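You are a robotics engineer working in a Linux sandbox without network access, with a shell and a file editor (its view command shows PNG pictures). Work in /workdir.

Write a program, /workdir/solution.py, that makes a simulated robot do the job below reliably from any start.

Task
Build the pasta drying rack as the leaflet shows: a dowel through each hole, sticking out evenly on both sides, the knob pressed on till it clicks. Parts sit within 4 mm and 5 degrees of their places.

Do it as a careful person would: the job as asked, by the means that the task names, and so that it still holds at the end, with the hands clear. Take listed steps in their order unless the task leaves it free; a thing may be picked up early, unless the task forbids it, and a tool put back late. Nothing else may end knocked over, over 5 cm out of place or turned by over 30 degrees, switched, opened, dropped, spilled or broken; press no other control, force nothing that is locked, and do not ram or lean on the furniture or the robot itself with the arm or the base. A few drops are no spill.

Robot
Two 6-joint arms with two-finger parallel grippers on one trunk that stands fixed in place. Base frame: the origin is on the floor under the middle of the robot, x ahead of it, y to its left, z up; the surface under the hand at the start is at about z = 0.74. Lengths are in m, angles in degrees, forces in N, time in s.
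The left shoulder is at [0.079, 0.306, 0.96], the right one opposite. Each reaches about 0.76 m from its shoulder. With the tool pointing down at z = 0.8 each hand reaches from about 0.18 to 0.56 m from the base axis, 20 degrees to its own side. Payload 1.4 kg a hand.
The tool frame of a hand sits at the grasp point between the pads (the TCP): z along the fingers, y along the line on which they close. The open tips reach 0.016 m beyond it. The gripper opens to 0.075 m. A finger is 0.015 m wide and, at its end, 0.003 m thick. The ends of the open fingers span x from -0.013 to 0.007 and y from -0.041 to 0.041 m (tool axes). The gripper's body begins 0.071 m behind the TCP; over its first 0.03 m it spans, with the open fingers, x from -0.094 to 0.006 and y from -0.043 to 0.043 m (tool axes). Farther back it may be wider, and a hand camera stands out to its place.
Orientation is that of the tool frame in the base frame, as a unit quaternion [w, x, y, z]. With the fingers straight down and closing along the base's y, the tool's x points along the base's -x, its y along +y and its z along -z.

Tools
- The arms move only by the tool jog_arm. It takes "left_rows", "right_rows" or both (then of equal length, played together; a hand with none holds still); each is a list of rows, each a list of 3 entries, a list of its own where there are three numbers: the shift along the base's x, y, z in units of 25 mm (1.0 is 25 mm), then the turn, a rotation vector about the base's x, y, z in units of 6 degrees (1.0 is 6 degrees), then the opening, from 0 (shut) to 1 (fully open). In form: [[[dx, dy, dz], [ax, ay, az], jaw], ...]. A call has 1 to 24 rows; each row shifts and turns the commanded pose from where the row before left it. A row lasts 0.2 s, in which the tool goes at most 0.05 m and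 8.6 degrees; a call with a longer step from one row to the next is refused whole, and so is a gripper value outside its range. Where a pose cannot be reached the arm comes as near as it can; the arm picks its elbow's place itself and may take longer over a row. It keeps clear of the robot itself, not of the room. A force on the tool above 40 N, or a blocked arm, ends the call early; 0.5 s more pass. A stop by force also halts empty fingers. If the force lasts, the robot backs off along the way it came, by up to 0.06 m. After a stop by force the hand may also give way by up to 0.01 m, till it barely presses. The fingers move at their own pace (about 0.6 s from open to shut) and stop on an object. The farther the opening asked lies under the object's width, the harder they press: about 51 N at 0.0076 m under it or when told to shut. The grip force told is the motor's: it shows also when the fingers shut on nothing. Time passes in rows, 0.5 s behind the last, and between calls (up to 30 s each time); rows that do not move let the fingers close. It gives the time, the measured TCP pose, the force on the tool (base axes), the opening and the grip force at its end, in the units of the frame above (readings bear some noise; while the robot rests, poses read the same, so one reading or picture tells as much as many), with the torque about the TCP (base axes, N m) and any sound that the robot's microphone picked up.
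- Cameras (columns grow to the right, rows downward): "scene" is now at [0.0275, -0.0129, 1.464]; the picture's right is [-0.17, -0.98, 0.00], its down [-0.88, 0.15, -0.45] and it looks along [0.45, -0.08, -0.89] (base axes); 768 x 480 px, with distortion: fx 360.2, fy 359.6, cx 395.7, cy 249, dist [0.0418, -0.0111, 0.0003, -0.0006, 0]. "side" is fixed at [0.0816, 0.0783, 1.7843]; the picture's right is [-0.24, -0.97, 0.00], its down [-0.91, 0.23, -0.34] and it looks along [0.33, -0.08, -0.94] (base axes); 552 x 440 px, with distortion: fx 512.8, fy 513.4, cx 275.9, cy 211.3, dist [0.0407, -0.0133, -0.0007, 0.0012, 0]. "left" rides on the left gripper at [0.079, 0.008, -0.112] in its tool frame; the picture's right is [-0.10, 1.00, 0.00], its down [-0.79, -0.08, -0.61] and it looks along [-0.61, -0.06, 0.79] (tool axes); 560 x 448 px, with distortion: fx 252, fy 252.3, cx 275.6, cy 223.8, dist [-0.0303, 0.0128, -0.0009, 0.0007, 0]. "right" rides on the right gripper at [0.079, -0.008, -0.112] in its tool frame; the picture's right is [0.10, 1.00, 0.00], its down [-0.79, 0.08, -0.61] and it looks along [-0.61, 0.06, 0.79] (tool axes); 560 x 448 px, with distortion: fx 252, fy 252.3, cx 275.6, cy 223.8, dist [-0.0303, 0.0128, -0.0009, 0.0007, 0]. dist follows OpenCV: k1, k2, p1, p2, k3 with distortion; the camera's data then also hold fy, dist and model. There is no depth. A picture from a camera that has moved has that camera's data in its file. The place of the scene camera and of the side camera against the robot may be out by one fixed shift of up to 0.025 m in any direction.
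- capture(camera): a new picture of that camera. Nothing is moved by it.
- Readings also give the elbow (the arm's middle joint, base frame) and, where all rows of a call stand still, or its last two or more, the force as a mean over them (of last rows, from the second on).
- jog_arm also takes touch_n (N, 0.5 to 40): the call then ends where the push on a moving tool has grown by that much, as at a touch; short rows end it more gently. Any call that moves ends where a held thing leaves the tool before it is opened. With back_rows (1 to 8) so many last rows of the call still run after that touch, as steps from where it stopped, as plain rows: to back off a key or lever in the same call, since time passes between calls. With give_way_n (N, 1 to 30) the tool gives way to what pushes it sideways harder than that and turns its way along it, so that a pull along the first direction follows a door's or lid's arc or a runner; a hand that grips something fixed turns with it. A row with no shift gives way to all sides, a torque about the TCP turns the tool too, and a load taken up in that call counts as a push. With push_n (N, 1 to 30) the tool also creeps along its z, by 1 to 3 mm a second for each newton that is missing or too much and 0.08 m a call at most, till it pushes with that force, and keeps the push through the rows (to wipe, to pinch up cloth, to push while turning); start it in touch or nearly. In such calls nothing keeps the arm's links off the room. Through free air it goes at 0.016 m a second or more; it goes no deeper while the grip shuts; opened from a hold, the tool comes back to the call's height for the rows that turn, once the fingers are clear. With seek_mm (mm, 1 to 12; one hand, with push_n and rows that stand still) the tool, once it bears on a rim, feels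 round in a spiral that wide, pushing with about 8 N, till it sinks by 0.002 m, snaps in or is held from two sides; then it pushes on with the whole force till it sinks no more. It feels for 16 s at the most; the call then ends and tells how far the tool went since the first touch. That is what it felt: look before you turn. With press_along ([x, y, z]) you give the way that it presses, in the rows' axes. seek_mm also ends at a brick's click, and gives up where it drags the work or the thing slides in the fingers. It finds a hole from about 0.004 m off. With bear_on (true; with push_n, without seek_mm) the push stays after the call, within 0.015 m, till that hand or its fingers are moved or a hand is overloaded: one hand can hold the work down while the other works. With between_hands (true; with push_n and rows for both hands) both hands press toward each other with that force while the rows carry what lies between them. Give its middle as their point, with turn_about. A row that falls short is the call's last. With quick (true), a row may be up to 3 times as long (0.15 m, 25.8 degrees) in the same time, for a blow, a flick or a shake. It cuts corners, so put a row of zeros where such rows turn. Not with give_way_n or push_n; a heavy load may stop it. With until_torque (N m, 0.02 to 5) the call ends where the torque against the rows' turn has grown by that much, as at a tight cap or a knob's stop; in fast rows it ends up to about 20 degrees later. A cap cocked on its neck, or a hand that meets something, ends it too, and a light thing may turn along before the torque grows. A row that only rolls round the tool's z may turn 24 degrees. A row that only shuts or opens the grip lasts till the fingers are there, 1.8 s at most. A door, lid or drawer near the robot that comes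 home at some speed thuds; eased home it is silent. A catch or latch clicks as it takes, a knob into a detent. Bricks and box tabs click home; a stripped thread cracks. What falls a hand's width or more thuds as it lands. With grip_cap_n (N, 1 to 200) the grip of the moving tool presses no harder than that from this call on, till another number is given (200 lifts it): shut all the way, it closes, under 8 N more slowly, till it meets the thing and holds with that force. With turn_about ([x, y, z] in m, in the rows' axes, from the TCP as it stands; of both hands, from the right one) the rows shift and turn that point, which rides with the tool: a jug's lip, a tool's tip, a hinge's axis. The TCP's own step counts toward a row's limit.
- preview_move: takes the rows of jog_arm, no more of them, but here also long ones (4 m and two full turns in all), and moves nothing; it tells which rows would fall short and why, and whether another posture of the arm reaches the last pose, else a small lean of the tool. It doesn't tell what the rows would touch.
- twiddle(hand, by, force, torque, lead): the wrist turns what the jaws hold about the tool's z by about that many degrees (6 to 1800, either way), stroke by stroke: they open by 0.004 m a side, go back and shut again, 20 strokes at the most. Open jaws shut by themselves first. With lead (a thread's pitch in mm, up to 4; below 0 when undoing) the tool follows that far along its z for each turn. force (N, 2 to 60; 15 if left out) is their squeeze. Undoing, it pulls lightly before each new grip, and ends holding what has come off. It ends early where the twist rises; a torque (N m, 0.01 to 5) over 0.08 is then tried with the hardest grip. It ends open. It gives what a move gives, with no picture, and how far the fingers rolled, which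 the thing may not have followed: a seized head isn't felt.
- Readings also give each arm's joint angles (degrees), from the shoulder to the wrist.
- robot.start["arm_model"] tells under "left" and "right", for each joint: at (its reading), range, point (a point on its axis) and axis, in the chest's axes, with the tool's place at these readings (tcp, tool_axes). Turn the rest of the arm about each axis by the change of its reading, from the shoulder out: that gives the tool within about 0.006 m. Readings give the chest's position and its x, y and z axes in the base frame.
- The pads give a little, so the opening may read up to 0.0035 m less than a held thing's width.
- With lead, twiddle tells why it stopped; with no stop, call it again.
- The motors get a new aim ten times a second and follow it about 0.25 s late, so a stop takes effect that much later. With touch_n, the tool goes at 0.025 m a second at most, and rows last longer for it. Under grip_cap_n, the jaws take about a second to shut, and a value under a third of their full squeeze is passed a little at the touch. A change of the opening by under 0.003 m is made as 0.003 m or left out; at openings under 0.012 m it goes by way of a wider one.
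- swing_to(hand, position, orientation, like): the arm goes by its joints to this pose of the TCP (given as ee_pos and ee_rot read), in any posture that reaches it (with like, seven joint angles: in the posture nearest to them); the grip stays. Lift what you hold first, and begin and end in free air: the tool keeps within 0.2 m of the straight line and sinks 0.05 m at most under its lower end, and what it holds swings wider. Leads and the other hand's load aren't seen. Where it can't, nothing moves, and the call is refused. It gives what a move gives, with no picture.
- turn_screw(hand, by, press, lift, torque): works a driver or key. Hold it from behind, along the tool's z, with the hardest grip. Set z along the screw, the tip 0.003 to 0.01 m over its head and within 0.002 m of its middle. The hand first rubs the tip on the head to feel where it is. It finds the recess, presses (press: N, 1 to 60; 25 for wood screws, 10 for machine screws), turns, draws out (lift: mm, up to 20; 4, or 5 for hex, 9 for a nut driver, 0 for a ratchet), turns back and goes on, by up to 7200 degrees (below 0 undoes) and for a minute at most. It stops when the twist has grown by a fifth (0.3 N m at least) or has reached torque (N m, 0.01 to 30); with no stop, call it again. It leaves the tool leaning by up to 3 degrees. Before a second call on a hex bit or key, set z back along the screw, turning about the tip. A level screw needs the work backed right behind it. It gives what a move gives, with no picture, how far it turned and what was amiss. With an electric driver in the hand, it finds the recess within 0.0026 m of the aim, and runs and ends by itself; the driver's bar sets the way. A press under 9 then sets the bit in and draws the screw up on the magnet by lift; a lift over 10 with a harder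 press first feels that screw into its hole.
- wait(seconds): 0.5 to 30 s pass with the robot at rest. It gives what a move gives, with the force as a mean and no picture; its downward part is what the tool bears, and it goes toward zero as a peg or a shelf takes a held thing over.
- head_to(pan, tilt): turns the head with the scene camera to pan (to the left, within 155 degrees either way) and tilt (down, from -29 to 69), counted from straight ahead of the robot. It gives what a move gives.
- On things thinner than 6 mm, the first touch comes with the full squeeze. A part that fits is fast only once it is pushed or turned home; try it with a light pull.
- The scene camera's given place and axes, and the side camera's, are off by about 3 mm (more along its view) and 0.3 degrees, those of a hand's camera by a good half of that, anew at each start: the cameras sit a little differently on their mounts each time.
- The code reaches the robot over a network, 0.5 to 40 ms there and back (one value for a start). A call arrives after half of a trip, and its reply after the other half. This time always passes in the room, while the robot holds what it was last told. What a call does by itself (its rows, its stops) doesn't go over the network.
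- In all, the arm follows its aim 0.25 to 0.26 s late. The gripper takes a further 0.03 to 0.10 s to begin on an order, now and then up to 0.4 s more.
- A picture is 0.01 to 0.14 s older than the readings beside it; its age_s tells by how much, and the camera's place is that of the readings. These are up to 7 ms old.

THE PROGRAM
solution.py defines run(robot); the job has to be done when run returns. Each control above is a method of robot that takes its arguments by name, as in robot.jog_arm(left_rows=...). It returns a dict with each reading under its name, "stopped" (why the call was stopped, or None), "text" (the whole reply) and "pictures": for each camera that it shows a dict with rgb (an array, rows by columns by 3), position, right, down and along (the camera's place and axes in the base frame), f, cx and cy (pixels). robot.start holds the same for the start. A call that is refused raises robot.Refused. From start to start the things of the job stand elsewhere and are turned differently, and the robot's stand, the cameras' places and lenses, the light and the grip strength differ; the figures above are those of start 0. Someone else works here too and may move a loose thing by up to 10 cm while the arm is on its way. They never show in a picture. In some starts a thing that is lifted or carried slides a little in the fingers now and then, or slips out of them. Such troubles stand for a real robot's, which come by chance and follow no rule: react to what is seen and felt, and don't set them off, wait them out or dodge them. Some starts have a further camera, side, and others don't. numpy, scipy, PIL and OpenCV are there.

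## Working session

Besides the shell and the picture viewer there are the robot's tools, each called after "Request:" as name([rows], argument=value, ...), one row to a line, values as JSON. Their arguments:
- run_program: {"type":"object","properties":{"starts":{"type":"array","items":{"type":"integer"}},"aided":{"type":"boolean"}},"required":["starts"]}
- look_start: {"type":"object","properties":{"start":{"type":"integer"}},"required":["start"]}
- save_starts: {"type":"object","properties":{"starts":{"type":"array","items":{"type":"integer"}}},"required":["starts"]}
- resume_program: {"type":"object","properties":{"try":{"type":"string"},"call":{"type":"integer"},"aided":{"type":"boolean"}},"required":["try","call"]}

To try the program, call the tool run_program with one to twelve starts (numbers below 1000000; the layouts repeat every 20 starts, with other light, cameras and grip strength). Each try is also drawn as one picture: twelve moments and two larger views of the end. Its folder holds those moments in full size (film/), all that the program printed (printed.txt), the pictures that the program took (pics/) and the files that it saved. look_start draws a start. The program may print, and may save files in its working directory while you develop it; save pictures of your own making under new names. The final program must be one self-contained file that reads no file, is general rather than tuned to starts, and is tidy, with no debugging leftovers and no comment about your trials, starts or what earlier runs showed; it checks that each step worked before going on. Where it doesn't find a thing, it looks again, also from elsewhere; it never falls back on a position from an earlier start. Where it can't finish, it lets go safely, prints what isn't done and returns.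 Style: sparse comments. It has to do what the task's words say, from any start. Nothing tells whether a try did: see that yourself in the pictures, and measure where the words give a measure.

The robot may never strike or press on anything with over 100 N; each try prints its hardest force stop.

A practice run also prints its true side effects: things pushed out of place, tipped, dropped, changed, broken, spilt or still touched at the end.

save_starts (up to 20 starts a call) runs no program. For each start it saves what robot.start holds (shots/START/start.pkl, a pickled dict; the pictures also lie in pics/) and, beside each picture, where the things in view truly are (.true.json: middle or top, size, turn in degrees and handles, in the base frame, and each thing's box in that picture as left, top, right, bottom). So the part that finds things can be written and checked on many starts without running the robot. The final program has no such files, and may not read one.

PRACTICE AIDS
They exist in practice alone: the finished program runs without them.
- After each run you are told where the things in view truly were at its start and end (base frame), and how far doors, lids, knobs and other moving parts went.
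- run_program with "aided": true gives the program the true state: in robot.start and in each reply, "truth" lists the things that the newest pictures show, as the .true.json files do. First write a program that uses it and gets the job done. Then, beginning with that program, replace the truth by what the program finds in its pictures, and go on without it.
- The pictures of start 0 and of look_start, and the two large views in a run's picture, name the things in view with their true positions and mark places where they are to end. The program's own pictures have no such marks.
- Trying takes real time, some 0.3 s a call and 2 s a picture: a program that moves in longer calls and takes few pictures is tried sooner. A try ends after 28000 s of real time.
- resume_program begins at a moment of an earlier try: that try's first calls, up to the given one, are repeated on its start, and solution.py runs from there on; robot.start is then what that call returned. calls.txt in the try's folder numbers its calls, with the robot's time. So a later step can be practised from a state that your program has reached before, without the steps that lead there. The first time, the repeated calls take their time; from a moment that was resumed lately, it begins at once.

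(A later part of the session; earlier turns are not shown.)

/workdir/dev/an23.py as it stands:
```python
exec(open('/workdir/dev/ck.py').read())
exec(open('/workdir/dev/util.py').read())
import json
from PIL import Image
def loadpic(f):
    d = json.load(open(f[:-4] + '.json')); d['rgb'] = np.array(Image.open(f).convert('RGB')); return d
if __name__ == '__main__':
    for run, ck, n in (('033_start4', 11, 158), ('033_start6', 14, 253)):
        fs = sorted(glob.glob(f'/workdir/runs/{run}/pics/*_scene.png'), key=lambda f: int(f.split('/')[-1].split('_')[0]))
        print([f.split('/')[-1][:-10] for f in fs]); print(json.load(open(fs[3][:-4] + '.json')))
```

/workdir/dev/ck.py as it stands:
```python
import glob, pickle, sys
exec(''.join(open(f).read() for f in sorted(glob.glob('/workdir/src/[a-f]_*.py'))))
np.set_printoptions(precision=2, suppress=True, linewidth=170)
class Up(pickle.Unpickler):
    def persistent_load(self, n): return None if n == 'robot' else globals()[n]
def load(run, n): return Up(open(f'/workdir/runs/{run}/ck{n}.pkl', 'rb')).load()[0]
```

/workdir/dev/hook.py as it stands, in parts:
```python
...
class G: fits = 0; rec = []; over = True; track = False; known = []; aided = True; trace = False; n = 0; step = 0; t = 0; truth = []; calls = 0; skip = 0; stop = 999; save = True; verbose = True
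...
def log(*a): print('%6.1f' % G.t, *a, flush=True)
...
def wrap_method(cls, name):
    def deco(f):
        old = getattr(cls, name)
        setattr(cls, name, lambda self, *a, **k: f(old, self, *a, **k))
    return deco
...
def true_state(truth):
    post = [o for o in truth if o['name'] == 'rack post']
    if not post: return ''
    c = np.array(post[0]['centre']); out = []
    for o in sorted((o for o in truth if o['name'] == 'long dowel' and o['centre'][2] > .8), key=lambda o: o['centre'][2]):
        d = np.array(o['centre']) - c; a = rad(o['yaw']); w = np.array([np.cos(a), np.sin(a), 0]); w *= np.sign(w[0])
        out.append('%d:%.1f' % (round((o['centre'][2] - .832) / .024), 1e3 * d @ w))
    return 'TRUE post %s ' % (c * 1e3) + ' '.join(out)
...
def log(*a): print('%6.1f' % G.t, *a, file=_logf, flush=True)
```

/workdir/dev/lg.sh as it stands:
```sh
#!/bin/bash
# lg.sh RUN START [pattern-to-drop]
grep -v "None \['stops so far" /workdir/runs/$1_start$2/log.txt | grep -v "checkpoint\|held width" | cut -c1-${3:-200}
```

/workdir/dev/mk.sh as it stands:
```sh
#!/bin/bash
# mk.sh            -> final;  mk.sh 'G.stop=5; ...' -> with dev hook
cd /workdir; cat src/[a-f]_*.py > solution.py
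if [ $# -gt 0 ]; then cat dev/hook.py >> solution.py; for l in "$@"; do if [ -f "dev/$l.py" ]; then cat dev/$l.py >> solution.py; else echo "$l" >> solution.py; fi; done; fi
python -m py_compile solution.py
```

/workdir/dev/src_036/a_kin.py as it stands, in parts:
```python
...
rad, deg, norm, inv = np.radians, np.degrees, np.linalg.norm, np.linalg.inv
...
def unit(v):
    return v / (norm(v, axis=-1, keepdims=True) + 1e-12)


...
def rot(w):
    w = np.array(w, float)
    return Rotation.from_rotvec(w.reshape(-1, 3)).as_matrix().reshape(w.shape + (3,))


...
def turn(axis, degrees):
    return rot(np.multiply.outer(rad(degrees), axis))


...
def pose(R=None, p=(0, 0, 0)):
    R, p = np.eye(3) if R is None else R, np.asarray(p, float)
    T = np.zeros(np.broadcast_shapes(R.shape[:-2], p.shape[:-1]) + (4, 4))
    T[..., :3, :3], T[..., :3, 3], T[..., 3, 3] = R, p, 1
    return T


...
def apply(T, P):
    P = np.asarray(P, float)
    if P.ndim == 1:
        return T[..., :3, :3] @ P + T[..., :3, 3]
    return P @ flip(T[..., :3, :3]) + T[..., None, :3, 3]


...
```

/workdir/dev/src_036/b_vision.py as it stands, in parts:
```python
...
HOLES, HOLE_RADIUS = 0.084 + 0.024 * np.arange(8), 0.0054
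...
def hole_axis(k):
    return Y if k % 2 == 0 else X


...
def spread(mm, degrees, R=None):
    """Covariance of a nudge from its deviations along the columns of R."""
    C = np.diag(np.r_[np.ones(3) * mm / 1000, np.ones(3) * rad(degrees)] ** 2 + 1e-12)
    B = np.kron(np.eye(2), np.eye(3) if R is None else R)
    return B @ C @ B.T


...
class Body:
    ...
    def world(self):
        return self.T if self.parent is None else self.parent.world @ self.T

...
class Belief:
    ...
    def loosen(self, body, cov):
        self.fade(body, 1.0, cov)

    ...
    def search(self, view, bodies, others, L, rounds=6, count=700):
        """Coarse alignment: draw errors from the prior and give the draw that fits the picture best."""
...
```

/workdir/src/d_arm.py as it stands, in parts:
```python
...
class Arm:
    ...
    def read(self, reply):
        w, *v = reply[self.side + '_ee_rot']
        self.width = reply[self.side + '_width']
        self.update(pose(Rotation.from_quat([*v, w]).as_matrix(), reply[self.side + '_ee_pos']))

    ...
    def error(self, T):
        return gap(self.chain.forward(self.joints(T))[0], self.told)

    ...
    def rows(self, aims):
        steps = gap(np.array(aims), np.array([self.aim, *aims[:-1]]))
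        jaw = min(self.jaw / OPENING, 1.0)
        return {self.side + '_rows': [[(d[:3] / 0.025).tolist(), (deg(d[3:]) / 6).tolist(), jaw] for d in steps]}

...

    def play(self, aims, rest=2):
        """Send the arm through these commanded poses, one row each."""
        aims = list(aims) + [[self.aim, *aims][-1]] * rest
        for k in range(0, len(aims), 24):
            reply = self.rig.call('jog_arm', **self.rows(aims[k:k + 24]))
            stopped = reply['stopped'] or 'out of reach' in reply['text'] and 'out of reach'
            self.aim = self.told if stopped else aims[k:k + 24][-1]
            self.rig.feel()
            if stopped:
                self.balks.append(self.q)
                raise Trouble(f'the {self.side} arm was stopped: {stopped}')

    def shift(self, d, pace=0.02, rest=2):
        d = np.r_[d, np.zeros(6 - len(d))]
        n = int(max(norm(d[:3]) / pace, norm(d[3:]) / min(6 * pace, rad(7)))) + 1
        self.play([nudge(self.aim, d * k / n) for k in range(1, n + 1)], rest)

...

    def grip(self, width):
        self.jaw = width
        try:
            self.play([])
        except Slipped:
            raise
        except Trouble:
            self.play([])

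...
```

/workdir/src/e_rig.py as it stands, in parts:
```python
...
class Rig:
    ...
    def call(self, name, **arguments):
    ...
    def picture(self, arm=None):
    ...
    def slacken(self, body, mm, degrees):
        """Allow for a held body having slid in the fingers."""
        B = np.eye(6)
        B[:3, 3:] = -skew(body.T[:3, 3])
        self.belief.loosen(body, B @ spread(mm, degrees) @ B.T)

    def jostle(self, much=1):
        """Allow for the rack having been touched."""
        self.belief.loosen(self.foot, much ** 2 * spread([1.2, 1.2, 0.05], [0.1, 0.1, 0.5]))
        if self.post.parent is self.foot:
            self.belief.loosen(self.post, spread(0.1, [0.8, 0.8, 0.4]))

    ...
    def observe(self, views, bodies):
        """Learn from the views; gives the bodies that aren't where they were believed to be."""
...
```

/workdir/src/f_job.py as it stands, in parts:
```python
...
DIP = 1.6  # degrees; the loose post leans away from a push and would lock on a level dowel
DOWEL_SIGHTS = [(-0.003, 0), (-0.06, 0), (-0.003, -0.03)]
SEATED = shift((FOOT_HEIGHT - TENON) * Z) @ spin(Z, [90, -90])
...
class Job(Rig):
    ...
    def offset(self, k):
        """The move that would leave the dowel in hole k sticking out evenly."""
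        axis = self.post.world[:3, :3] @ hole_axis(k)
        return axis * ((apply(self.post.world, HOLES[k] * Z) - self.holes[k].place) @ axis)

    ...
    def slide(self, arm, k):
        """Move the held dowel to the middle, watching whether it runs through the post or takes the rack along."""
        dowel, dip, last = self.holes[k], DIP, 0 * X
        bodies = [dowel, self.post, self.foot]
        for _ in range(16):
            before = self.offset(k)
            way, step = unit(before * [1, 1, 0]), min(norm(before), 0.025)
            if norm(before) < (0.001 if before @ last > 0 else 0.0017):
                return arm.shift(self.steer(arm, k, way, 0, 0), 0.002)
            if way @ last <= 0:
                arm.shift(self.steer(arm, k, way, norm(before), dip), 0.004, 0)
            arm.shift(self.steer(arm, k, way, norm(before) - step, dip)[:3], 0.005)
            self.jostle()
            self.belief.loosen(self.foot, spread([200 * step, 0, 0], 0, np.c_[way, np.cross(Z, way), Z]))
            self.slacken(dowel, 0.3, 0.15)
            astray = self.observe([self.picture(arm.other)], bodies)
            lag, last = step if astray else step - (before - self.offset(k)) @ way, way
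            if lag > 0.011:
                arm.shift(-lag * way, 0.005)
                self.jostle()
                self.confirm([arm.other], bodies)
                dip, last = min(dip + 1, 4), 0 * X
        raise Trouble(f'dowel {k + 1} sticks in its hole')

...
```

View /workdir/v/a.png

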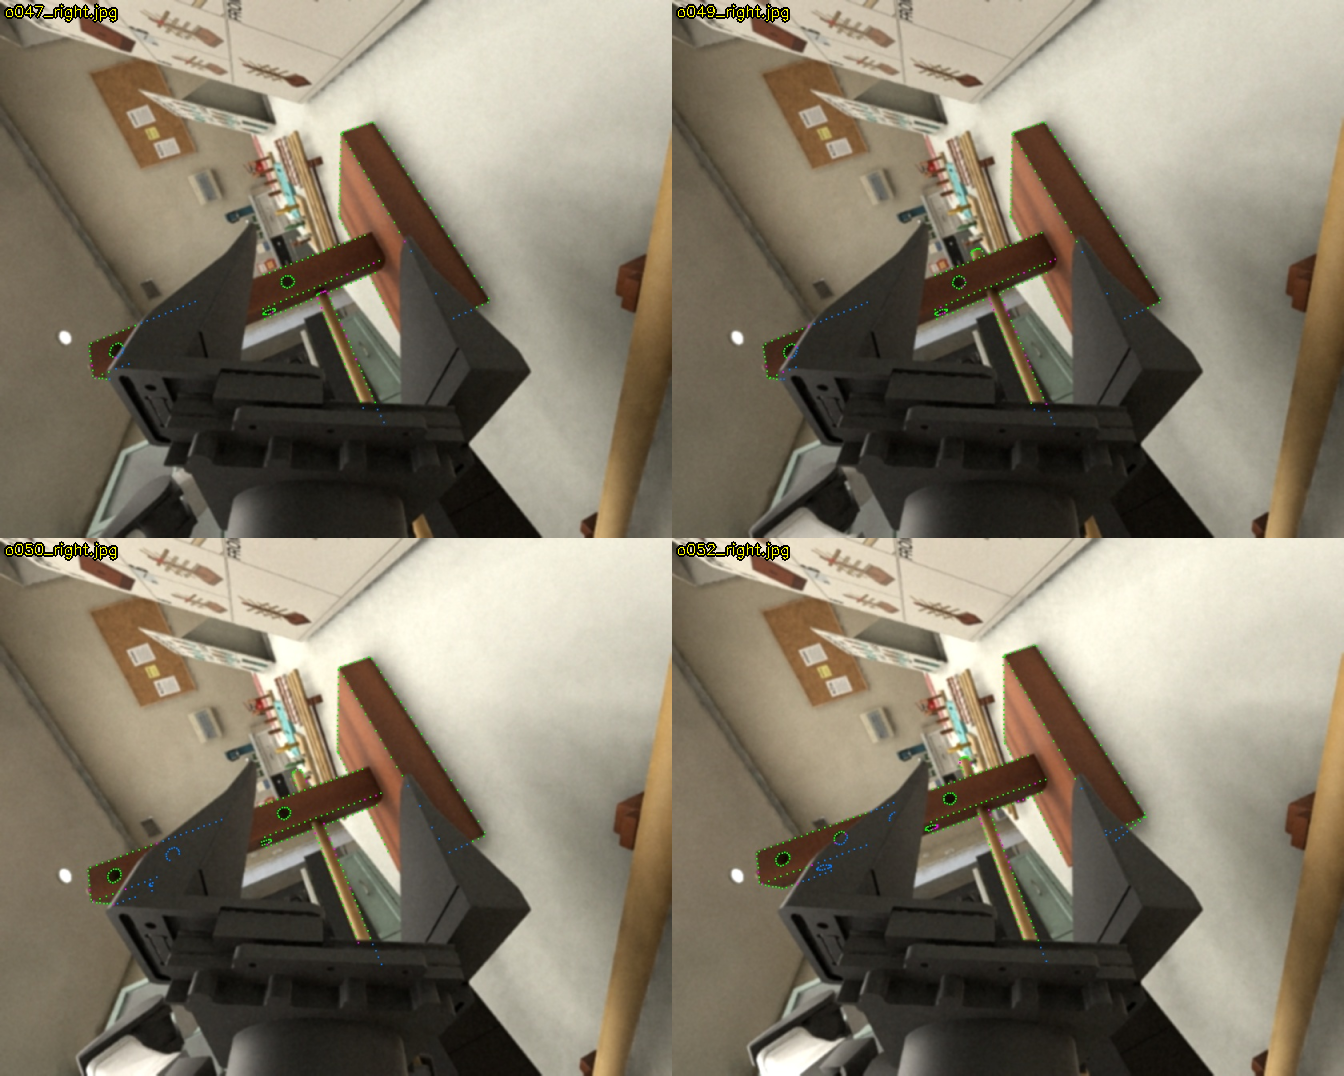

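```bash
cd /workdir; cat dev/rec.py; cat > dev/an35.py <<'E'
exec(open('/workdir/dev/ck.py').read())
run, lo, hi = sys.argv[1], int(sys.argv[2]), int(sys.argv[3])
for r in pickle.load(open(f'/workdir/runs/{run}/rec.pkl', 'rb')):
    v = r['views'][0]
    if not lo <= v[2] <= hi: continue
    held = [k for k, (T, p) in r['things'].items() if p in ('left', 'right')]
    if not held: continue
    D, P = r['things'][held[0]][0], r['things']['p'][0]
    tr = {}
    for o in v[6]:
        if o['name'] in ('rack post', 'rack foot') or o['name'] == 'long dowel' and norm(np.array(o['centre']) - D[:3, 3]) < 0.03: tr[o['name']] = o
    w = D[:3, 0] * np.sign(D[:3, 0] @ (P[:3, 3] - D[:3, 3]) + 0 ); s = unit(np.cross(Z, w))
    yaw = lambda x: deg(np.arctan2(x[1], x[0]))
    m = lambda a: (a + 45) % 90 - 45
    e = 'est dyaw %.1f side %.1f dip %.1f' % (m(yaw(D[:3, 0]) - yaw(P[:3, 0])), 1e3 * (D[:3, 3] - P[:3, 3]) @ s, -deg(w[2]))
    t = ''
    if 'long dowel' in tr and 'rack post' in tr:
        d, p = tr['long dowel'], tr['rack post']; c = np.array(d['centre']) - p['centre']
        t = 'true dyaw %.1f (d %.1f est %.1f, p %.1f est %.1f) along %.1f z %.1f' % (m(d['yaw'] - p['yaw']), m(d['yaw']), m(yaw(D[:3, 0])), m(p['yaw']), m(yaw(P[:3, 0])), 1e3 * c @ w, 1e3 * d['centre'][2])
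        if 'rack foot' in tr: t += ' foot %.1f lean %s' % (m(tr['rack foot']['yaw']), 1e3 * np.array([w, s]) @ (np.array(p['centre']) - tr['rack foot']['centre']))
    print(v[2], v[1][0], r['where'][-2][:8], e, '|', t)
E
python dev/an35.py 037_start32 33 58; python dev/an35.py 037_start29 58 80
```

```text
exec(open('/workdir/dev/an23.py').read().split("if __name__")[0])
import os
SHAPE = dict(f=FOOT, p=POST, k=KNOB, d=DOWEL)
def records(run): return pickle.load(open(f'/workdir/runs/{run}/rec.pkl', 'rb'))
import functools
@functools.lru_cache(None)
def files(run):
    fs = sorted((f for f in glob.glob(f'/workdir/runs/{run}/pics/*.png') if '/000_' not in f), key=lambda f: int(f.split('/')[-1].split('_')[0]))
    calls = [int(l.split()[0]) for l in open(f'/workdir/runs/{run}/calls.txt') if 'capture' in l]
    assert len(fs) == len(calls), (len(fs), len(calls))
    return dict(zip(calls, fs))
def views_of(run, r):
    out = []
    for call, name, n, eye, beads, gain, truth in r['views']:
        f = files(run)[call]; assert name in f
        v = View(loadpic(f), Body(eye), beads.astype(float), gain); v.n, v.name, v.truth = n, name, truth; out.append(v)
    return out
def things_of(r): return {k: Body(T, None, SHAPE[k[0]]) for k, (T, _) in r['things'].items()}
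def rec_at(run, n): return [r for r in records(run) if any(v[2] == n for v in r['views'])][-1]
def crop(v, lo, hi, sc, bodies=(), kinds=False):
    im = v.kinds[..., [WOOD, PALE, DARK]] * 255 if kinds else v.rgb
    im = cv2.resize(np.clip(im, 0, 255).astype(np.uint8)[lo[1]:hi[1], lo[0]:hi[0]], None, fx=sc, fy=sc, interpolation=cv2.INTER_NEAREST)
    for b in bodies:
        o = Outline(v, b, [])
        for u in o.uv: cv2.circle(im, tuple(np.round((u - lo + .5) * sc).astype(int).tolist()), 1, (0, 0, 255) if not kinds else (255, 255, 255), -1)
    return im
def overlay(v, scale=1.5):
    im = cv2.resize(np.clip(v.rgb, 0, 255).astype(np.uint8), None, fx=scale, fy=scale, interpolation=cv2.INTER_CUBIC)
    for b, o in v.found.items():
        uv = v.project(apply(b.world, o.points))
        for u, h, c in zip(uv, o.hit, o.covered):
            x, y = np.round((u + .5) * scale - .5).astype(int); im[max(y, 0):y + 2, max(x, 0):x + 2] = (0, 255, 0) if h else (0, 120, 255) if c else (255, 0, 255)
    return im
def refit(vs, th, keys, mm=0.3, dg=0.1):
    B = Belief()
    for k in keys: B.forget(th[k], spread(mm, dg))
    B.fit(vs, [th[k] for k in keys], list(th.values()))
    return {k: np.round(support(vs, th[k])).tolist() for k in keys}

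def support(views, body):
    outlines = [v.found[body] for v in views if body in getattr(v, 'found', {})]
    return sum(o.weight @ o.hit for o in outlines), sum(o.weight @ ~o.covered for o in outlines)
_measure, _fit = Outline.measure, Belief.fit
def _m(self, reach): _measure(self, reach); self.view.found[self.body] = self
def _f(self, views, *a, **k):
    for v in views: v.found = {}
    return _fit(self, views, *a, **k)
Outline.measure, Belief.fit = _m, _f
35 l pick est dyaw -41.1 side 236.7 dip -0.3 | true dyaw -41.0 (d 4.0 est 4.2, p -45.0 est -44.8) along 0.9 z 792.0 foot -45.0 lean [0.7 0. ]
37 l line_up est dyaw 0.7 side 6.1 dip 2.6 | true dyaw -1.0 (d 44.0 est -44.6, p -45.0 est 44.7) along -169.8 z 833.0 foot -45.0 lean [-6.05  0.  ]
39 r confirm est dyaw -0.1 side 4.6 dip 3.4 | true dyaw -1.0 (d 44.0 est 45.0, p -45.0 est -45.0) along -168.9 z 833.0 foot -45.0 lean [-8.04  0.  ]
40 r confirm est dyaw -0.0 side -0.5 dip 1.7 | true dyaw -1.0 (d 44.0 est 45.0, p -45.0 est -45.0) along -160.9 z 831.0 foot -45.0 lean [-3.91  0.  ]
41 r confirm est dyaw 0.0 side -0.5 dip 0.8 | true dyaw -1.0 (d 44.0 est -44.9, p -45.0 est -44.9) along -161.8 z 831.0 foot -45.0 lean [-1.83  0.  ]
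42 r confirm est dyaw -0.1 side -1.5 dip 0.7 | true dyaw -1.0 (d 44.0 est -45.0, p -45.0 est -44.9) along -161.9 z 834.0 foot -45.0 lean [-1.72  0.  ]
43 r confirm est dyaw -0.1 side -1.9 dip 0.9 | true dyaw -1.0 (d 44.0 est -44.9, p -45.0 est -44.9) along -161.7 z 836.0 foot -45.0 lean [-2.2  0. ]
44 r confirm est dyaw 0.2 side 2.3 dip 0.8 | true dyaw 0.0 (d -45.0 est -44.6, p -45.0 est -44.8) along -154.0 z 834.0 foot -45.0 lean [-1.85  0.  ]
45 r confirm est dyaw 0.4 side 0.4 dip 1.0 | true dyaw 0.0 (d -45.0 est -44.4, p -45.0 est -44.8) along -153.9 z 836.0 foot -45.0 lean [-2.25  0.  ]
46 r confirm est dyaw 0.2 side -1.3 dip 0.9 | true dyaw 0.0 (d -45.0 est -44.6, p -45.0 est -44.8) along -154.7 z 836.0 foot -45.0 lean [-2.1  0. ]
47 r confirm est dyaw 0.2 side 0.2 dip 0.8 | true dyaw 0.0 (d -45.0 est -44.6, p -45.0 est -44.8) along -154.0 z 834.0 foot -45.0 lean [-1.89  0.  ]
48 r confirm est dyaw 0.4 side -1.2 dip 0.5 | true dyaw 1.0 (d -45.0 est -44.8, p 44.0 est 44.8) along -135.3 z 832.0 foot -45.0 lean [-1.15  0.  ]
49 r slide est dyaw 0.2 side 0.1 dip 1.5 | true dyaw 0.0 (d 44.0 est 44.8, p 44.0 est 44.6) along -110.3 z 835.0 foot -45.0 lean [-2.79  2.12]
50 r slide est dyaw 0.5 side 0.6 dip 1.9 | true dyaw 0.0 (d 44.0 est -44.8, p 44.0 est 44.7) along -97.9 z 835.0 foot 44.0 lean [-0.09 -0.01]
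51 r confirm est dyaw 0.7 side 1.6 dip 1.1 | true dyaw 0.0 (d 44.0 est -44.5, p 44.0 est 44.8) along -99.3 z 835.0 foot 44.0 lean [0.95 0.68]
52 r slide est dyaw 0.4 side 0.3 dip 3.2 | true dyaw 0.0 (d 44.0 est 44.9, p 44.0 est 44.5) along -96.7 z 838.0 foot 44.0 lean [-3.22  0.01]
53 r confirm est dyaw 0.9 side 1.1 dip 2.0 | true dyaw 0.0 (d 44.0 est -44.6, p 44.0 est 44.5) along -97.8 z 838.0 foot 44.0 lean [-1.94 -0.02]
54 r slide est dyaw 1.4 side 4.5 dip 3.4 | true dyaw -1.0 (d 43.0 est -44.5, p 44.0 est 44.1) along -97.2 z 839.0 foot 44.0 lean [-3.76 -0.03]
55 r confirm est dyaw 1.6 side 4.3 dip 2.7 | true dyaw 0.0 (d 44.0 est -44.2, p 44.0 est 44.2) along -97.1 z 839.0 foot 44.0 lean [-2.92 -0.76]
56 r slide est dyaw 1.0 side 1.5 dip 3.8 | true dyaw 0.0 (d 43.0 est 44.5, p 43.0 est 43.5) along -97.6 z 840.0 foot 43.0 lean [-3.25  0.05]
57 r confirm est dyaw 1.2 side 1.8 dip 3.2 | true dyaw 0.0 (d 43.0 est 44.7, p 43.0 est 43.5) along -97.5 z 840.0 foot 43.0 lean [-3.37 -1.39]
58 r slide est dyaw 0.6 side -0.3 dip 4.4 | true dyaw -1.0 (d 42.0 est 43.4, p 43.0 est 42.7) along -96.4 z 841.0 foot 43.0 lean [-4.69 -1.25]
60 r pick est dyaw 32.4 side -155.2 dip 0.3 | true dyaw 32.0 (d -6.0 est -4.5, p -38.0 est -36.8) along -25.6 z 797.0 foot -38.0 lean [-0.79  0.  ]
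62 r line_up est dyaw -0.6 side -1.8 dip 1.2 | true dyaw 0.0 (d -38.0 est -37.6, p -38.0 est -37.0) along -173.4 z 838.0 foot -38.0 lean [-2.7  0. ]
64 l confirm est dyaw -0.6 side -1.6 dip 1.6 | true dyaw 0.0 (d -38.0 est -37.4, p -38.0 est -36.8) along -173.0 z 838.0 foot -38.0 lean [-3.63  0.  ]
65 l confirm est dyaw 0.3 side 0.6 dip 1.5 | true dyaw 1.0 (d -37.0 est -36.5, p -38.0 est -36.8) along -164.0 z 837.0 foot -38.0 lean [-3.49  0.  ]
66 l confirm est dyaw 0.4 side 1.1 dip 1.0 | true dyaw 1.0 (d -37.0 est -36.3, p -38.0 est -36.7) along -163.7 z 837.0 foot -38.0 lean [-2.27  0.  ]
67 l confirm est dyaw 0.6 side 3.0 dip 0.9 | true dyaw 1.0 (d -37.0 est -36.0, p -38.0 est -36.7) along -156.5 z 837.0 foot -38.0 lean [-2.01  0.  ]
68 l confirm est dyaw 0.6 side 1.3 dip 0.9 | true dyaw 1.0 (d -37.0 est -36.0, p -38.0 est -36.6) along -155.3 z 835.0 foot -38.0 lean [-2.05  0.  ]
69 l confirm est dyaw 0.5 side -1.4 dip 0.9 | true dyaw 1.0 (d -37.0 est -36.1, p -38.0 est -36.6) along -154.1 z 835.0 foot -38.0 lean [-2.14  0.  ]
70 l confirm est dyaw 0.4 side -1.0 dip 1.0 | true dyaw 1.0 (d -37.0 est -36.2, p -38.0 est -36.6) along -154.6 z 834.0 foot -38.0 lean [-2.22  0.  ]
71 l confirm est dyaw 0.5 side -0.1 dip 0.8 | true dyaw 1.0 (d -37.0 est -36.1, p -38.0 est -36.6) along -154.8 z 836.0 foot -38.0 lean [-1.88  0.  ]
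72 l confirm est dyaw 0.4 side 0.5 dip 1.0 | true dyaw 1.0 (d -37.0 est -36.1, p -38.0 est -36.6) along -155.2 z 835.0 foot -38.0 lean [-2.23  0.  ]
73 l confirm est dyaw 0.8 side 1.8 dip 0.9 | true dyaw 1.0 (d -37.0 est -36.0, p -38.0 est -36.8) along -144.7 z 835.0 foot -38.0 lean [ 2.09 -0.67]
74 l slide est dyaw 0.1 side 0.4 dip 1.0 | true dyaw 0.0 (d -38.0 est -37.1, p -38.0 est -37.1) along -144.8 z 836.0 foot -38.0 lean [ 2.36 -1.38]
75 l confirm est dyaw -0.2 side -3.3 dip 1.5 | true dyaw 0.0 (d -38.0 est -36.9, p -38.0 est -36.7) along -140.1 z 837.0 foot -38.0 lean [-8.83 -1.41]
76 l slide est dyaw 0.7 side 3.1 dip 3.8 | true dyaw 0.0 (d -38.0 est -36.4, p -38.0 est -37.1) along -141.5 z 839.0 foot -38.0 lean [-4.01 -0.04]
77 l confirm est dyaw 0.6 side 1.7 dip 2.4 | true dyaw 0.0 (d -38.0 est -36.4, p -38.0 est -37.0) along -153.7 z 840.0 foot -38.0 lean [-5.69  0.  ]
78 l slide est dyaw 2.7 side 4.5 dip 1.8 | true dyaw 2.0 (d -38.0 est -36.1, p -40.0 est -38.8) along -153.6 z 843.0 foot -40.0 lean [ 0.82 -0.06]
79 l confirm est dyaw 1.8 side -1.9 dip 1.3 | true dyaw 1.0 (d -39.0 est -37.0, p -40.0 est -38.9) along -163.7 z 843.0 foot -40.0 lean [-2.19  0.6 ]
80 l slide est dyaw 1.5 side 4.2 dip 2.5 | true dyaw 1.0 (d -40.0 est -38.2, p -41.0 est -39.8) along -154.0 z 846.0 foot -41.0 lean [-0.82  0.12]
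```

```bash
cd /workdir; python - <<'E'
import glob,re,collections
ent=collections.Counter(); n=0
for f in sorted(glob.glob('runs/03*/log.txt')):
    k=None
    for l in open(f):
        m=re.search(r'STEP \d+ (\w+) ?(\d)?',l)
        if m: k=m.group(2) or m.group(1)
        if ' slide ' in l and '(' in l and 'TROUBLE' not in l:
            v=re.findall(r'(\d+)\(',l)
            if int(v[0])>125:
                n+=1; ent[int(v[0])]+=1
                if ('JAM' in l or int(v[0])>139 ) and not ('start29' in f and k!='0'): print(f[5:16],k,l[7:200].rstrip())
print(n,sorted(ent.items()))
E
```

```text
033_start1/ 3  slide 138(1.7/-0.1) 113(1.7/-0.1) 87(1.5/-0.0) 64(2.0/0.3) 37(1.8/0.1) 14(1.9/0.2) JAM 8(2.0/-3.7) JAM 3(3.2/-0.8) 3(3.4/0.9) 3(3.9/1.5) 3(3.9/1.6) 3(4.1/1.8) 3(3.9/1.9) 3(4.0/2.1) 3(4.2/2.4)
033_start4/ 0  slide 143(1.9/0.2) JAM 142(1.8/-0.9) 98(3.0/1.7) 72(2.7/1.6) 48(2.7/1.7) 25(2.8/1.9) 0(-2.9/-1.7) foot [ 4.7  5.6 -0. ]
033_start4/ 4  slide 138(1.6/0.0) 111(1.8/0.1) 86(1.7/0.0) 63(1.5/0.1) JAM 63(2.0/-1.8) JAM 61(3.0/0.2) 37(4.4/2.5) foot [-12.1 -13.2  -1.2]
033_start4/ 6  slide 138(1.6/-0.1) 94(1.7/-0.1) JAM 83(1.8/-1.9) JAM 87(3.8/-0.1) JAM 76(4.1/1.7) 59(4.5/2.3) 35(4.6/2.3) 2(3.8/1.6) 2(4.0/1.8) 1(4.0/1.9) foot [11.5 11.  -0.9]
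033_start6/ 1  slide 137(1.5/0.2) 118(1.7/1.5) 90(1.6/0.7) 65(1.7/0.3) 40(1.7/0.1) 14(1.7/0.1) JAM 12(2.1/-1.5) JAM 14(3.0/0.4) 11(4.2/2.0) 0(4.0/1.8) foot [-4.9  5.9  0.8]
035_start3/ 7  slide 144(1.5/1.4) 119(1.8/1.5) 94(1.6/1.6) 71(1.6/1.6) 46(2.0/1.6) 21(2.0/1.6) 1(1.9/1.7) foot [ 1.2 -0.3 -0.1]
035_start5/ 0  slide 141(1.8/0.3) 115(1.5/0.2) 89(1.8/0.2) 64(1.9/0.2) 40(2.2/0.6) 15(2.2/0.5) 0(-2.5/-0.8) foot [-0.  -0.5  0.2]
035_start5/ 2  slide 141(1.8/1.6) 113(1.7/-0.0) 90(2.1/1.3) 66(2.2/1.6) 41(2.5/1.6) 24(3.7/1.5) 1(4.2/1.5) 0(4.3/1.5) foot [-0.7 -0.4 -0.1]
035_start5/ 4  slide 143(2.0/1.4) 114(2.0/0.5) 92(2.1/1.7) 66(2.3/1.7) 42(2.7/1.7) 16(3.0/1.8) 1(3.3/1.8) foot [ 1.3 -0.2  0.2]
037_start29 0  slide 142(1.6/1.9) JAM 145(2.5/-2.0) JAM 162(2.9/0.0) JAM 163(2.8/0.0) JAM 155(3.0/0.0) JAM 159(3.3/0.0) JAM 156(3.0/0.0) JAM 157(3.3/0.0) JAM 153(3.3/0.1) JAM 157(3.3/0.0) JAM 153(3.7/0.0) 13
037_start29 0  slide 144(2.1/-1.0) JAM 146(2.3/-1.9) JAM 144(3.3/-1.8) JAM 144(3.9/-1.7) JAM 144(3.7/-0.8) JAM 144(3.9/-1.8) JAM 144(3.9/-2.0) JAM 143(3.9/-2.2) JAM 144(4.0/-2.0) foot [ 1.8 17.3 -8.5]
037_start30 5  slide 142(1.3/1.8) 115(1.7/0.6) 92(1.5/1.4) 64(2.0/0.4) 43(1.8/1.8) 18(1.8/1.8) 5(1.0/-0.2) 3(1.3/-0.1) 4(1.5/0.6) 4(1.3/0.0) 5(1.4/1.1) 3(0.8/-0.1) 3(1.2/-0.1) 1(1.2/-0.0) 0(-1.2/0.0) foot [-
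037_start32 0  slide 137(1.8/0.1) 113(1.5/0.1) JAM 103(1.6/1.5) JAM 97(2.9/1.4) JAM 102(3.5/1.8) JAM 103(3.3/1.9) JAM 101(3.7/2.2) JAM 104(3.3/1.9) JAM 100(3.5/2.0) JAM 102(3.8/2.5) JAM 102(3.5/2.0) JAM 103(
037_start34 1  slide 141(1.1/-0.0) 114(1.5/-0.3) 89(1.6/-0.2) 67(1.8/-0.2) 42(1.9/-0.1) 17(1.9/-0.0) 2(2.0/0.1) 1(-2.0/-0.0) foot [-0.4  0.5 -0. ]
126 [(133, 1), (134, 2), (135, 11), (136, 47), (137, 37), (138, 17), (139, 2), (141, 3), (142, 2), (143, 2), (144, 2)]
```

```bash
cd /workdir; grep "checkpoint 7" runs/037_start29/log.txt runs/037_start32/log.txt; cp -r src dev/src_037; python - <<'E'
def edit(p, *pairs):
    s=open(p).read()
    for a,b in pairs:
        assert s.count(a)==1,(a,s.count(a)); s=s.replace(a,b)
    open(p,'w').write(s)
edit('src/d_arm.py',
("    def play(self, aims, rest=2):","    def play(self, aims, rest=2, **options):"),
("reply = self.rig.call('jog_arm', **self.rows(aims[k:k + 24]))","reply = self.rig.call('jog_arm', **self.rows(aims[k:k + 24]), **options)"),
("""    def grip(self, width):
        self.jaw = width
        try:
            self.play([])
""","""    def grip(self, width, force=200):
        self.jaw = width
        try:
            self.play([], grip_cap_n=force)
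"""))
edit('src/f_job.py',
("""        bodies = [dowel, self.post, self.foot]
        for _ in range(16):
""","""        bodies = [dowel, self.post, self.foot]
        arm.grip(0, LIGHT_GRIP)
        for _ in range(16):
"""),
("DOWEL_SIGHTS = [","LIGHT_GRIP = 4\nDOWEL_SIGHTS = ["))
E
cat > dev/edit.py <<'E'
def edit(p, *pairs):
    p = '/workdir/' + p; s = open(p).read()
    for a, b in pairs:
        assert s.count(a) == 1, (a, s.count(a)); s = s.replace(a, b)
    open(p, 'w').write(s)
E
cat > dev/exp16.py <<'E'
@wrap_method(Arm, 'grip')
def _(old, self, *a):
    old(self, *a); log('  grip', a, self.width, G.last[self.side + '_finger_force'])
E
dev/mk.sh 'G.verbose=True; G.skip=7; G.stop=9; G.run="037_start32"; G.trace=True' exp16
```

```text
runs/037_start29/log.txt: 216.6 checkpoint 7 call 160 cpu 36
runs/037_start32/log.txt: 193.8 checkpoint 7 call 115 cpu 45
```

Request:
resume_program(try="037_start32", call=115, aided=true)

```text
start 32: the program ran to its end; ended at 782 s after 363 calls; force stops 0; side effects: none; picture: runs/038_start32/film.png
truly, at the start (base frame, m): rack foot middle [0.462, 0.044, 0.755], turned 157.0 degrees; rack post middle [0.363, 0.175, 0.754], turned -90.0 degrees; long dowel middle [0.425, 0.377, 0.757], turned 3.0 degrees; long dowel middle [0.427, 0.337, 0.757], turned 3.0 degrees; long dowel middle [0.398, -0.174, 0.757], turned -1.0 degrees; long dowel middle [0.397, -0.214, 0.757], turned -1.0 degrees; long dowel middle [0.43, 0.297, 0.757], turned 3.0 degrees; long dowel middle [0.432, 0.258, 0.757], turned 3.0 degrees; long dowel middle [0.396, -0.254, 0.757], turned -1.0 degrees; long dowel middle [0.396, -0.293, 0.757], turned -1.0 degrees; red knob middle [0.312, -0.045, 0.756], turned 155.0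 degrees; dowel rest middle [0.428, 0.317, 0.748], turned -87.0 degrees; dowel rest middle [0.397, -0.234, 0.748], turned -91.0 degrees; long peppermint stick middle [0.515, 0.446, 0.758], turned -90.0 degrees; leaflet middle [0.694, 0.04, 0.873], turned -90.0 degrees; short peppermint stick middle [0.32, 0.562, 0.769], turned -90.0 degrees
truly, at the end (base frame, m): rack foot middle [0.436, -0.164, 0.768], turned -98.0 degrees; rack post middle [0.439, -0.144, 0.9], turned -98.0 degrees; long dowel middle [0.425, 0.375, 0.757], turned 4.0 degrees; long dowel middle [0.427, 0.335, 0.757], turned 4.0 degrees; long dowel middle [0.445, -0.204, 0.757], turned 7.0 degrees; long dowel middle [0.358, -0.246, 0.757], turned 1.0 degrees; long dowel middle [0.435, 0.296, 0.757], turned 4.0 degrees; long dowel middle [0.422, -0.287, 0.857], turned -97.0 degrees; long dowel middle [0.359, -0.286, 0.757], turned 1.0 degrees; long dowel middle [0.36, -0.326, 0.757], turned 1.0 degrees; red knob middle [0.312, -0.045, 0.756], turned 155.0 degrees; short peppermint stick middle [0.32, 0.562, 0.769], turned -90.0 degrees; gingerbread man middle [0.295, 0.618, 0.778], turned -90.0 degrees; short peppermint stick middle [0.37, 0.562, 0.769], turned -90.0 degrees; fir tree cookie middle [0.345, 0.618, 0.779], turned -90.0 degrees; cookie rack middle [0.345, 0.6, 0.747], turned -90.0 degrees
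Stopped because the foot is not where it was. Not done: hole 1 has no dowel; hole 2 has no dowel; hole 3 has no dowel; hole 4 has no dowel; hole 5 has no dowel; hole 6 has no dowel; hole 7 has no dowel; hole 8 has no dowel; the knob is not on.
```

```bash
cd /workdir; dev/lg.sh 038 32 260 | awk '/entered/{p=1} p' | head -70; python dev/an35.py 038_start32 47 60
```

```text
 251.6  entered [-94.7 -97.7   2.    0.8  -0.2   0.3]
 252.7   grip (0, 4) 0.0095 7.4
 255.6    TRUTH moved rack foot [445.  21. 755.] -135.0 -> [455.  31. 755.] -135.0 @ pic 49
 255.6       49 TRUE post [458.  34. 889.] 0:-137.2
 255.6    ERR 49 d4 [ 2. -3. -2.] f [-7.  0.  0.]
 255.6   see x2 49r d4 31/44 p 132/142 f 55/56 | moved [-0.   0.2  1.8  0.2 -0.2  0. ] 
 258.0       50 TRUE post [453.  27. 889.] 0:-133.7
 258.0    ERR 50 d4 [-3. -3. -2.] f [-6. -0.  0.]
 258.0   see x2 50r d4 35/42 p 116/121 f 55/55 | moved [ 1.4 -1.8 -5.  -1.3  1.3 -0.8] 
 261.2    TRUTH moved rack foot [455.  31. 755.] -135.0 -> [458.  34. 755.] -135.0 @ pic 51
 261.2       51 TRUE post [461.  36. 889.] 0:-137.2
 261.2    ERR 51 d4 [ 2. -4. -2.]
 261.2   see x2 51r d4 31/46 p 137/149 f 57/57 | moved [-1.2  1.8  4.6  0.7 -0.7  0.4] 
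 263.6       52 TRUE post [456.  31. 889.] 0:-134.4
 263.6    ERR 52 d4 [-4. -3. -2.] f [-6. -1.  0.]
 263.6   see x2 52r d4 39/45 p 117/128 f 56/56 | moved [ 1.1 -1.7 -4.6 -0.8  0.7 -0.4] 
 266.9    TRUTH moved rack foot [458.  34. 755.] -135.0 -> [461.  37. 755.] -135.0 @ pic 53
 266.9       53 TRUE post [464.  39. 889.] 0:-136.5
 266.9    ERR 53 d4 [ 1. -4. -3.] f [-6. -0.  0.]
 266.9    inhand 53 d4 [ 0.2 -0.   0.4  0.1  2.4  0.2]
 266.9   see x2 53r d4 41/47 p 144/152 f 57/58 | moved [-0.6  1.7  3.6  1.6 -1.5  1. ] 
 269.1       54 TRUE post [460.  36. 889.] 0:-134.4
 269.1    ERR 54 d4 [-4. -2. -1.] f [-6. -1.  0.]
 269.1   see x2 54r d4 40/45 p 127/139 f 58/58 | moved [ 0.6 -1.2 -3.6 -1.5  1.4 -0.7] 
 272.3    TRUTH moved rack foot [461.  37. 755.] -135.0 -> [465.  41. 755.] -135.0 @ pic 55
 272.3       55 TRUE post [468.  43. 889.] 0:-136.5
 272.3    ERR 55 d4 [ 1. -4. -3.] f [-6. -1.  0.]
 272.3    inhand 55 d4 [0.1 0.  0.1 0.1 2.8 0.2]
 272.3   see x2 55r d4 45/49 p 147/158 f 59/59 | moved [-0.9  2.2  4.6  1.9 -1.7  1.2] 
 274.5       56 TRUE post [465.  40. 889.] 0:-135.1
 274.5    ERR 56 d4 [-3. -3. -2.] f [-7. -2.  0.]
 274.5    inhand 56 d4 [ 0.1  0.  -0.1  0.  -2.4 -0.4]
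 274.5   see x2 56r d4 42/47 p 143/151 f 59/59 | moved [ 0.8 -1.4 -4.1 -1.6  1.6 -0.8] 
 277.8    TRUTH moved rack foot [465.  41. 755.] -135.0 -> [469.  45. 755.] -135.0 @ pic 57
 277.8       57 TRUE post [472.  47. 889.] 0:-136.5
 277.8    ERR 57 d4 [ 2. -4. -2.] f [-6. -1.  0.]
 277.8    inhand 57 d4 [-0.   0.  -0.1  0.   2.3  0. ]
 277.8   see x2 57r d4 46/51 p 157/167 f 60/61 | moved [-1.   2.   3.9  1.5 -1.3  1.1] 
 279.9       58 TRUE post [468.  43. 889.] 0:-135.1
 279.9    ERR 58 d4 [-3. -2. -2.] f [-7. -2.  0.]
 279.9   see x2 58r d4 45/49 p 143/155 f 60/61 | moved [ 0.7 -1.4 -4.  -1.4  1.5 -0.7] 
 283.2    TRUTH moved rack foot [469.  45. 755.] -135.0 -> [473.  49. 755.] -136.0 @ pic 59
 283.2       59 TRUE post [476.  51. 889.] 0:-136.5
 283.2    ERR 59 d4 [ 2. -3. -3.] f [-7. -1.  0.]
 283.2    inhand 59 d4 [0.1 0.  0.  0.1 2.6 0.2]
 283.2   see x2 59r d4 51/53 p 174/179 f 63/68 | moved [-0.8  2.1  4.3  1.8 -1.6  1.1] 
 285.4       60 TRUE post [472.  47. 889.] 0:-135.1
 285.4    ERR 60 d4 [-3. -2. -1.] f [-7. -2.  0.]
 285.4    inhand 60 d4 [ 0.1  0.  -0.3 -0.  -2.2 -0.5]
 285.4   see x2 60r d4 49/52 p 156/169 f 67/68 | moved [ 0.5 -1.  -3.8 -1.5  1.6 -0.6] 
 288.6    TRUTH moved rack foot [473.  49. 755.] -136.0 -> [477.  52. 755.] -136.0 @ pic 61
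 288.6       61 TRUE post [480.  54. 889.] 0:-136.6
 288.6    ERR 61 d4 [ 2. -3. -2.] f [-7. -2.  0.]
 288.6    inhand 61 d4 [-0.1  0.  -0.3  0.1  2.7  0.1]
 288.6   see x2 61r d4 52/55 p 182/189 f 67/71 | moved [-1.   2.2  4.8  1.8 -1.6  1.2] 
 290.8       62 TRUE post [478.  51. 889.] 0:-134.5
 290.8    ERR 62 d4 [-4. -3. -2.] f [-7. -2.  0.]
 290.8    inhand 62 d4 [-0.1  0.   0.5 -0.  -2.4 -0.6]
 290.8   see x2 62r d4 51/54 p 181/187 f 67/71 | moved [ 0.5 -1.5 -4.7 -1.6  1.7 -0.7] 
 294.1    TRUTH moved rack foot [477.  52. 755.] -136.0 -> [483.  57. 755.] -136.0 @ pic 63
 294.1       63 TRUE post [486.  60. 889.] 0:-136.6
 294.1    ERR 63 f [-7. -3.  0.]
 294.1    inhand 63 d4 [ 0.1  0.  -0.1  0.1  2.7 -0.2]
 294.1   see x2 63r d4 56/58 p 209/217 f 70/74 | moved [-1.3  2.5  4.3  1.7 -1.5  1.4] 
 296.2    TRUTH moved rack foot [483.  57. 755.] -136.0 -> [480.  55. 755.] -136.0 @ pic 64
 296.2       64 TRUE post [483.  55. 889.] 0:-135.2
 296.2    ERR 64 d4 [-3. -0. -1.] f [-7. -2.  0.]
 296.2    inhand 64 d4 [ 0.1  0.  -0.2 -0.  -2.2 -0.6]
 296.2   see x2 64r d4 53/57 p 200/212 f 70/72 | moved [ 0.5 -0.9 -3.8 -1.5  1.6 -0.6] 
 299.5    TRUTH moved rack foot [480.  55. 755.] -136.0 -> [486.  60. 755.] -137.0 @ pic 65
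47 r confirm est dyaw 0.5 side 0.5 dip 1.3 | true dyaw 0.0 (d -45.0 est -44.3, p -45.0 est -44.8) along -154.3 z 836.0 foot -45.0 lean [-3.09  0.  ]
48 r confirm est dyaw 0.3 side -0.6 dip 1.0 | true dyaw 0.0 (d -45.0 est -44.4, p -45.0 est -44.7) along -134.0 z 834.0 foot -45.0 lean [-2.38  0.  ]
49 r slide est dyaw -0.8 side -4.0 dip 2.6 | true dyaw -1.0 (d 44.0 est 44.3, p -45.0 est -44.9) along -134.7 z 837.0 foot -45.0 lean [-1.9   0.05]
50 r confirm est dyaw -0.7 side -3.0 dip 2.0 | true dyaw -1.0 (d 44.0 est 44.5, p -45.0 est -44.8) along -131.8 z 837.0 foot -45.0 lean [-8.19 -0.74]
51 r slide est dyaw -0.4 side -3.8 dip 4.0 | true dyaw 0.0 (d -45.0 est 44.7, p -45.0 est -45.0) along -133.4 z 839.0 foot -45.0 lean [-5.81 -0.69]
52 r confirm est dyaw -0.1 side -1.8 dip 2.9 | true dyaw 0.0 (d -45.0 est -44.7, p -45.0 est -44.6) along -131.6 z 839.0 foot -45.0 lean [-8.98 -0.7 ]
53 r slide est dyaw 0.2 side -1.8 dip 3.5 | true dyaw -1.0 (d 44.0 est -44.7, p -45.0 est -44.8) along -133.3 z 841.0 foot -45.0 lean [-4.57 -0.73]
54 r confirm est dyaw 0.2 side 0.5 dip 3.5 | true dyaw -1.0 (d 44.0 est -44.5, p -45.0 est -44.6) along -131.1 z 840.0 foot -45.0 lean [-8.88  0.71]
55 r slide est dyaw 0.4 side -0.9 dip 3.8 | true dyaw -1.0 (d 44.0 est -44.4, p -45.0 est -44.8) along -133.0 z 842.0 foot -45.0 lean [-5.44 -0.74]
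56 r confirm est dyaw 0.7 side 1.5 dip 3.8 | true dyaw -1.0 (d 44.0 est -44.1, p -45.0 est -44.8) along -131.6 z 841.0 foot -45.0 lean [-8.81  0.  ]
57 r slide est dyaw 0.2 side -1.5 dip 4.2 | true dyaw -1.0 (d 44.0 est -44.7, p -45.0 est -44.9) along -132.7 z 842.0 foot -45.0 lean [-6.25 -0.73]
58 r confirm est dyaw 0.6 side 0.8 dip 3.9 | true dyaw -1.0 (d 44.0 est -44.4, p -45.0 est -45.0) along -131.5 z 842.0 foot -45.0 lean [-9.07  0.  ]
59 r slide est dyaw 0.5 side -0.2 dip 3.9 | true dyaw 0.0 (d 44.0 est -44.9, p 44.0 est 44.7) along -133.0 z 842.0 foot 44.0 lean [-5.57 -0.71]
60 r confirm est dyaw 0.9 side 2.2 dip 3.9 | true dyaw 0.0 (d 44.0 est -44.4, p 44.0 est 44.7) along -131.4 z 841.0 foot 44.0 lean [-9.86 -0.7 ]
```

```bash
cd /workdir; cat > dev/exp17.py <<'E'
def aimat(job, arm, k, w0, short, dip, yaw):
    T, centre = arm.load.world, apply(job.foot.world, job.post.T[:3, 3] + HOLES[k] * Z)
    a = job.post.world[:3, :3] @ hole_axis(k); a = unit(a * [1, 1, 0]) * np.sign(a @ w0)
    way = unit(turn(Z, yaw) @ a - rad(dip) * Z)
    R = rot(np.cross(T[:3, 0], way) * np.sign(T[:3, 0] @ way)) @ T[:3, :3]
    ring = centre - 0.008 * a
    return arm.error(pose(R, ring + way * (0.008 - short)) @ inv(arm.load.T))
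def state(job, k, w0):
    x = job.holes[k].world[:3, 0]; x = x * np.sign(x @ w0); a = job.post.world[:3, :3] @ hole_axis(k); a = a * np.sign(a @ w0)
    return '%.1f dip %.1f yaw %.1f lean %.1f' % (1e3 * norm(job.offset(k)), -deg(x[2]), deg(np.cross(a, x)[2]), -deg(a[2]))
def slide(self, arm, k):
    dowel = self.holes[k]; bodies = [dowel, self.post, self.foot]; w0 = unit(self.offset(k) * [1, 1, 0])
    def look():
        self.jostle(); self.belief.loosen(self.foot, spread([3, 0, 0], 0, np.c_[w0, np.cross(Z, w0), Z])); self.slacken(dowel, 0.3, 0.15)
        self.observe([self.picture(arm.other), self.picture()], bodies)
    for dip, yaw in G.trials:
        for _ in range(4):
            arm.shift(aimat(self, arm, k, w0, norm(self.offset(k)), -1 if norm(self.offset(k)) < .135 else 0, 0), 0.004, 0)
            arm.shift(aimat(self, arm, k, w0, 0.143, -1 if norm(self.offset(k)) < .135 else 0, 0), 0.003); look()
            if norm(self.offset(k)) > 0.140: break
            log('      back', state(self, k, w0))
        for _ in range(2):
            arm.shift(aimat(self, arm, k, w0, 0.143, dip, yaw), 0.003); look()
        s, f = state(self, k, w0), self.foot.place
        arm.shift(0.019 * unit(turn(Z, yaw) @ w0 - rad(dip) * Z), 0.003); look()
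        log('TRIAL', dip, yaw, '|', s, '->', state(self, k, w0), 'foot %.1f' % (1e3 * (self.foot.place - f) @ w0), true_state(G.truth)[-9:])
    raise Stop
Job.slide = slide
G.trials = [(0, 0), (1, 0), (2, 0), (3, 0), (-1, 0), (-2, 0), (-3, 0), (0, 1), (0, 2), (0, 3), (0, -1), (0, -2), (0, -3), (1.6, 1.5), (1.6, -1.5), (0, 0), (4, 0)]
E
dev/mk.sh 'G.verbose=False; G.skip=7; G.stop=9; G.run="037_start32"' exp17
```

```text
(no output)
```

Request:
resume_program(try="037_start32", call=115, aided=true)

```text
start 32: the program ran to its end; ended at 424 s after 284 calls; force stops 0; side effects: none; picture: runs/039_start32/film.png
truly, at the start (base frame, m): rack foot middle [0.462, 0.044, 0.755], turned 157.0 degrees; rack post middle [0.363, 0.175, 0.754], turned -90.0 degrees; long dowel middle [0.425, 0.377, 0.757], turned 3.0 degrees; long dowel middle [0.427, 0.337, 0.757], turned 3.0 degrees; long dowel middle [0.398, -0.174, 0.757], turned -1.0 degrees; long dowel middle [0.397, -0.214, 0.757], turned -1.0 degrees; long dowel middle [0.43, 0.297, 0.757], turned 3.0 degrees; long dowel middle [0.432, 0.258, 0.757], turned 3.0 degrees; long dowel middle [0.396, -0.254, 0.757], turned -1.0 degrees; long dowel middle [0.396, -0.293, 0.757], turned -1.0 degrees; red knob middle [0.312, -0.045, 0.756], turned 155.0 degrees; dowel rest middle [0.428, 0.317, 0.748], turned -87.0 degrees; dowel rest middle [0.397, -0.234, 0.748], turned -91.0 degrees; long peppermint stick middle [0.515, 0.446, 0.758], turned -90.0 degrees; leaflet middle [0.694, 0.04, 0.873], turned -90.0 degrees; short peppermint stick middle [0.32, 0.562, 0.769], turned -90.0 degrees
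truly, at the end (base frame, m): rack foot middle [0.492, 0.052, 0.755], turned -140.0 degrees; rack post middle [0.489, 0.05, 0.889], turned -140.0 degrees; long dowel middle [0.425, 0.377, 0.757], turned 3.0 degrees; long dowel middle [0.427, 0.337, 0.757], turned 3.0 degrees; long dowel middle [0.398, -0.174, 0.757], turned -1.0 degrees; long dowel middle [0.397, -0.214, 0.757], turned -1.0 degrees; long dowel middle [0.429, 0.297, 0.757], turned 3.0 degrees; long dowel middle [0.384, -0.035, 0.833], turned -141.0 degrees; long dowel middle [0.396, -0.254, 0.757], turned -1.0 degrees; long dowel middle [0.396, -0.293, 0.757], turned -1.0 degrees; red knob middle [0.312, -0.045, 0.756], turned 155.0 degrees; dowel rest middle [0.397, -0.234, 0.748], turned -91.0 degrees; leaflet middle [0.695, 0.04, 0.873], turned -90.0 degrees; dowel rest middle [0.428, 0.318, 0.748], turned -87.0 degrees
```

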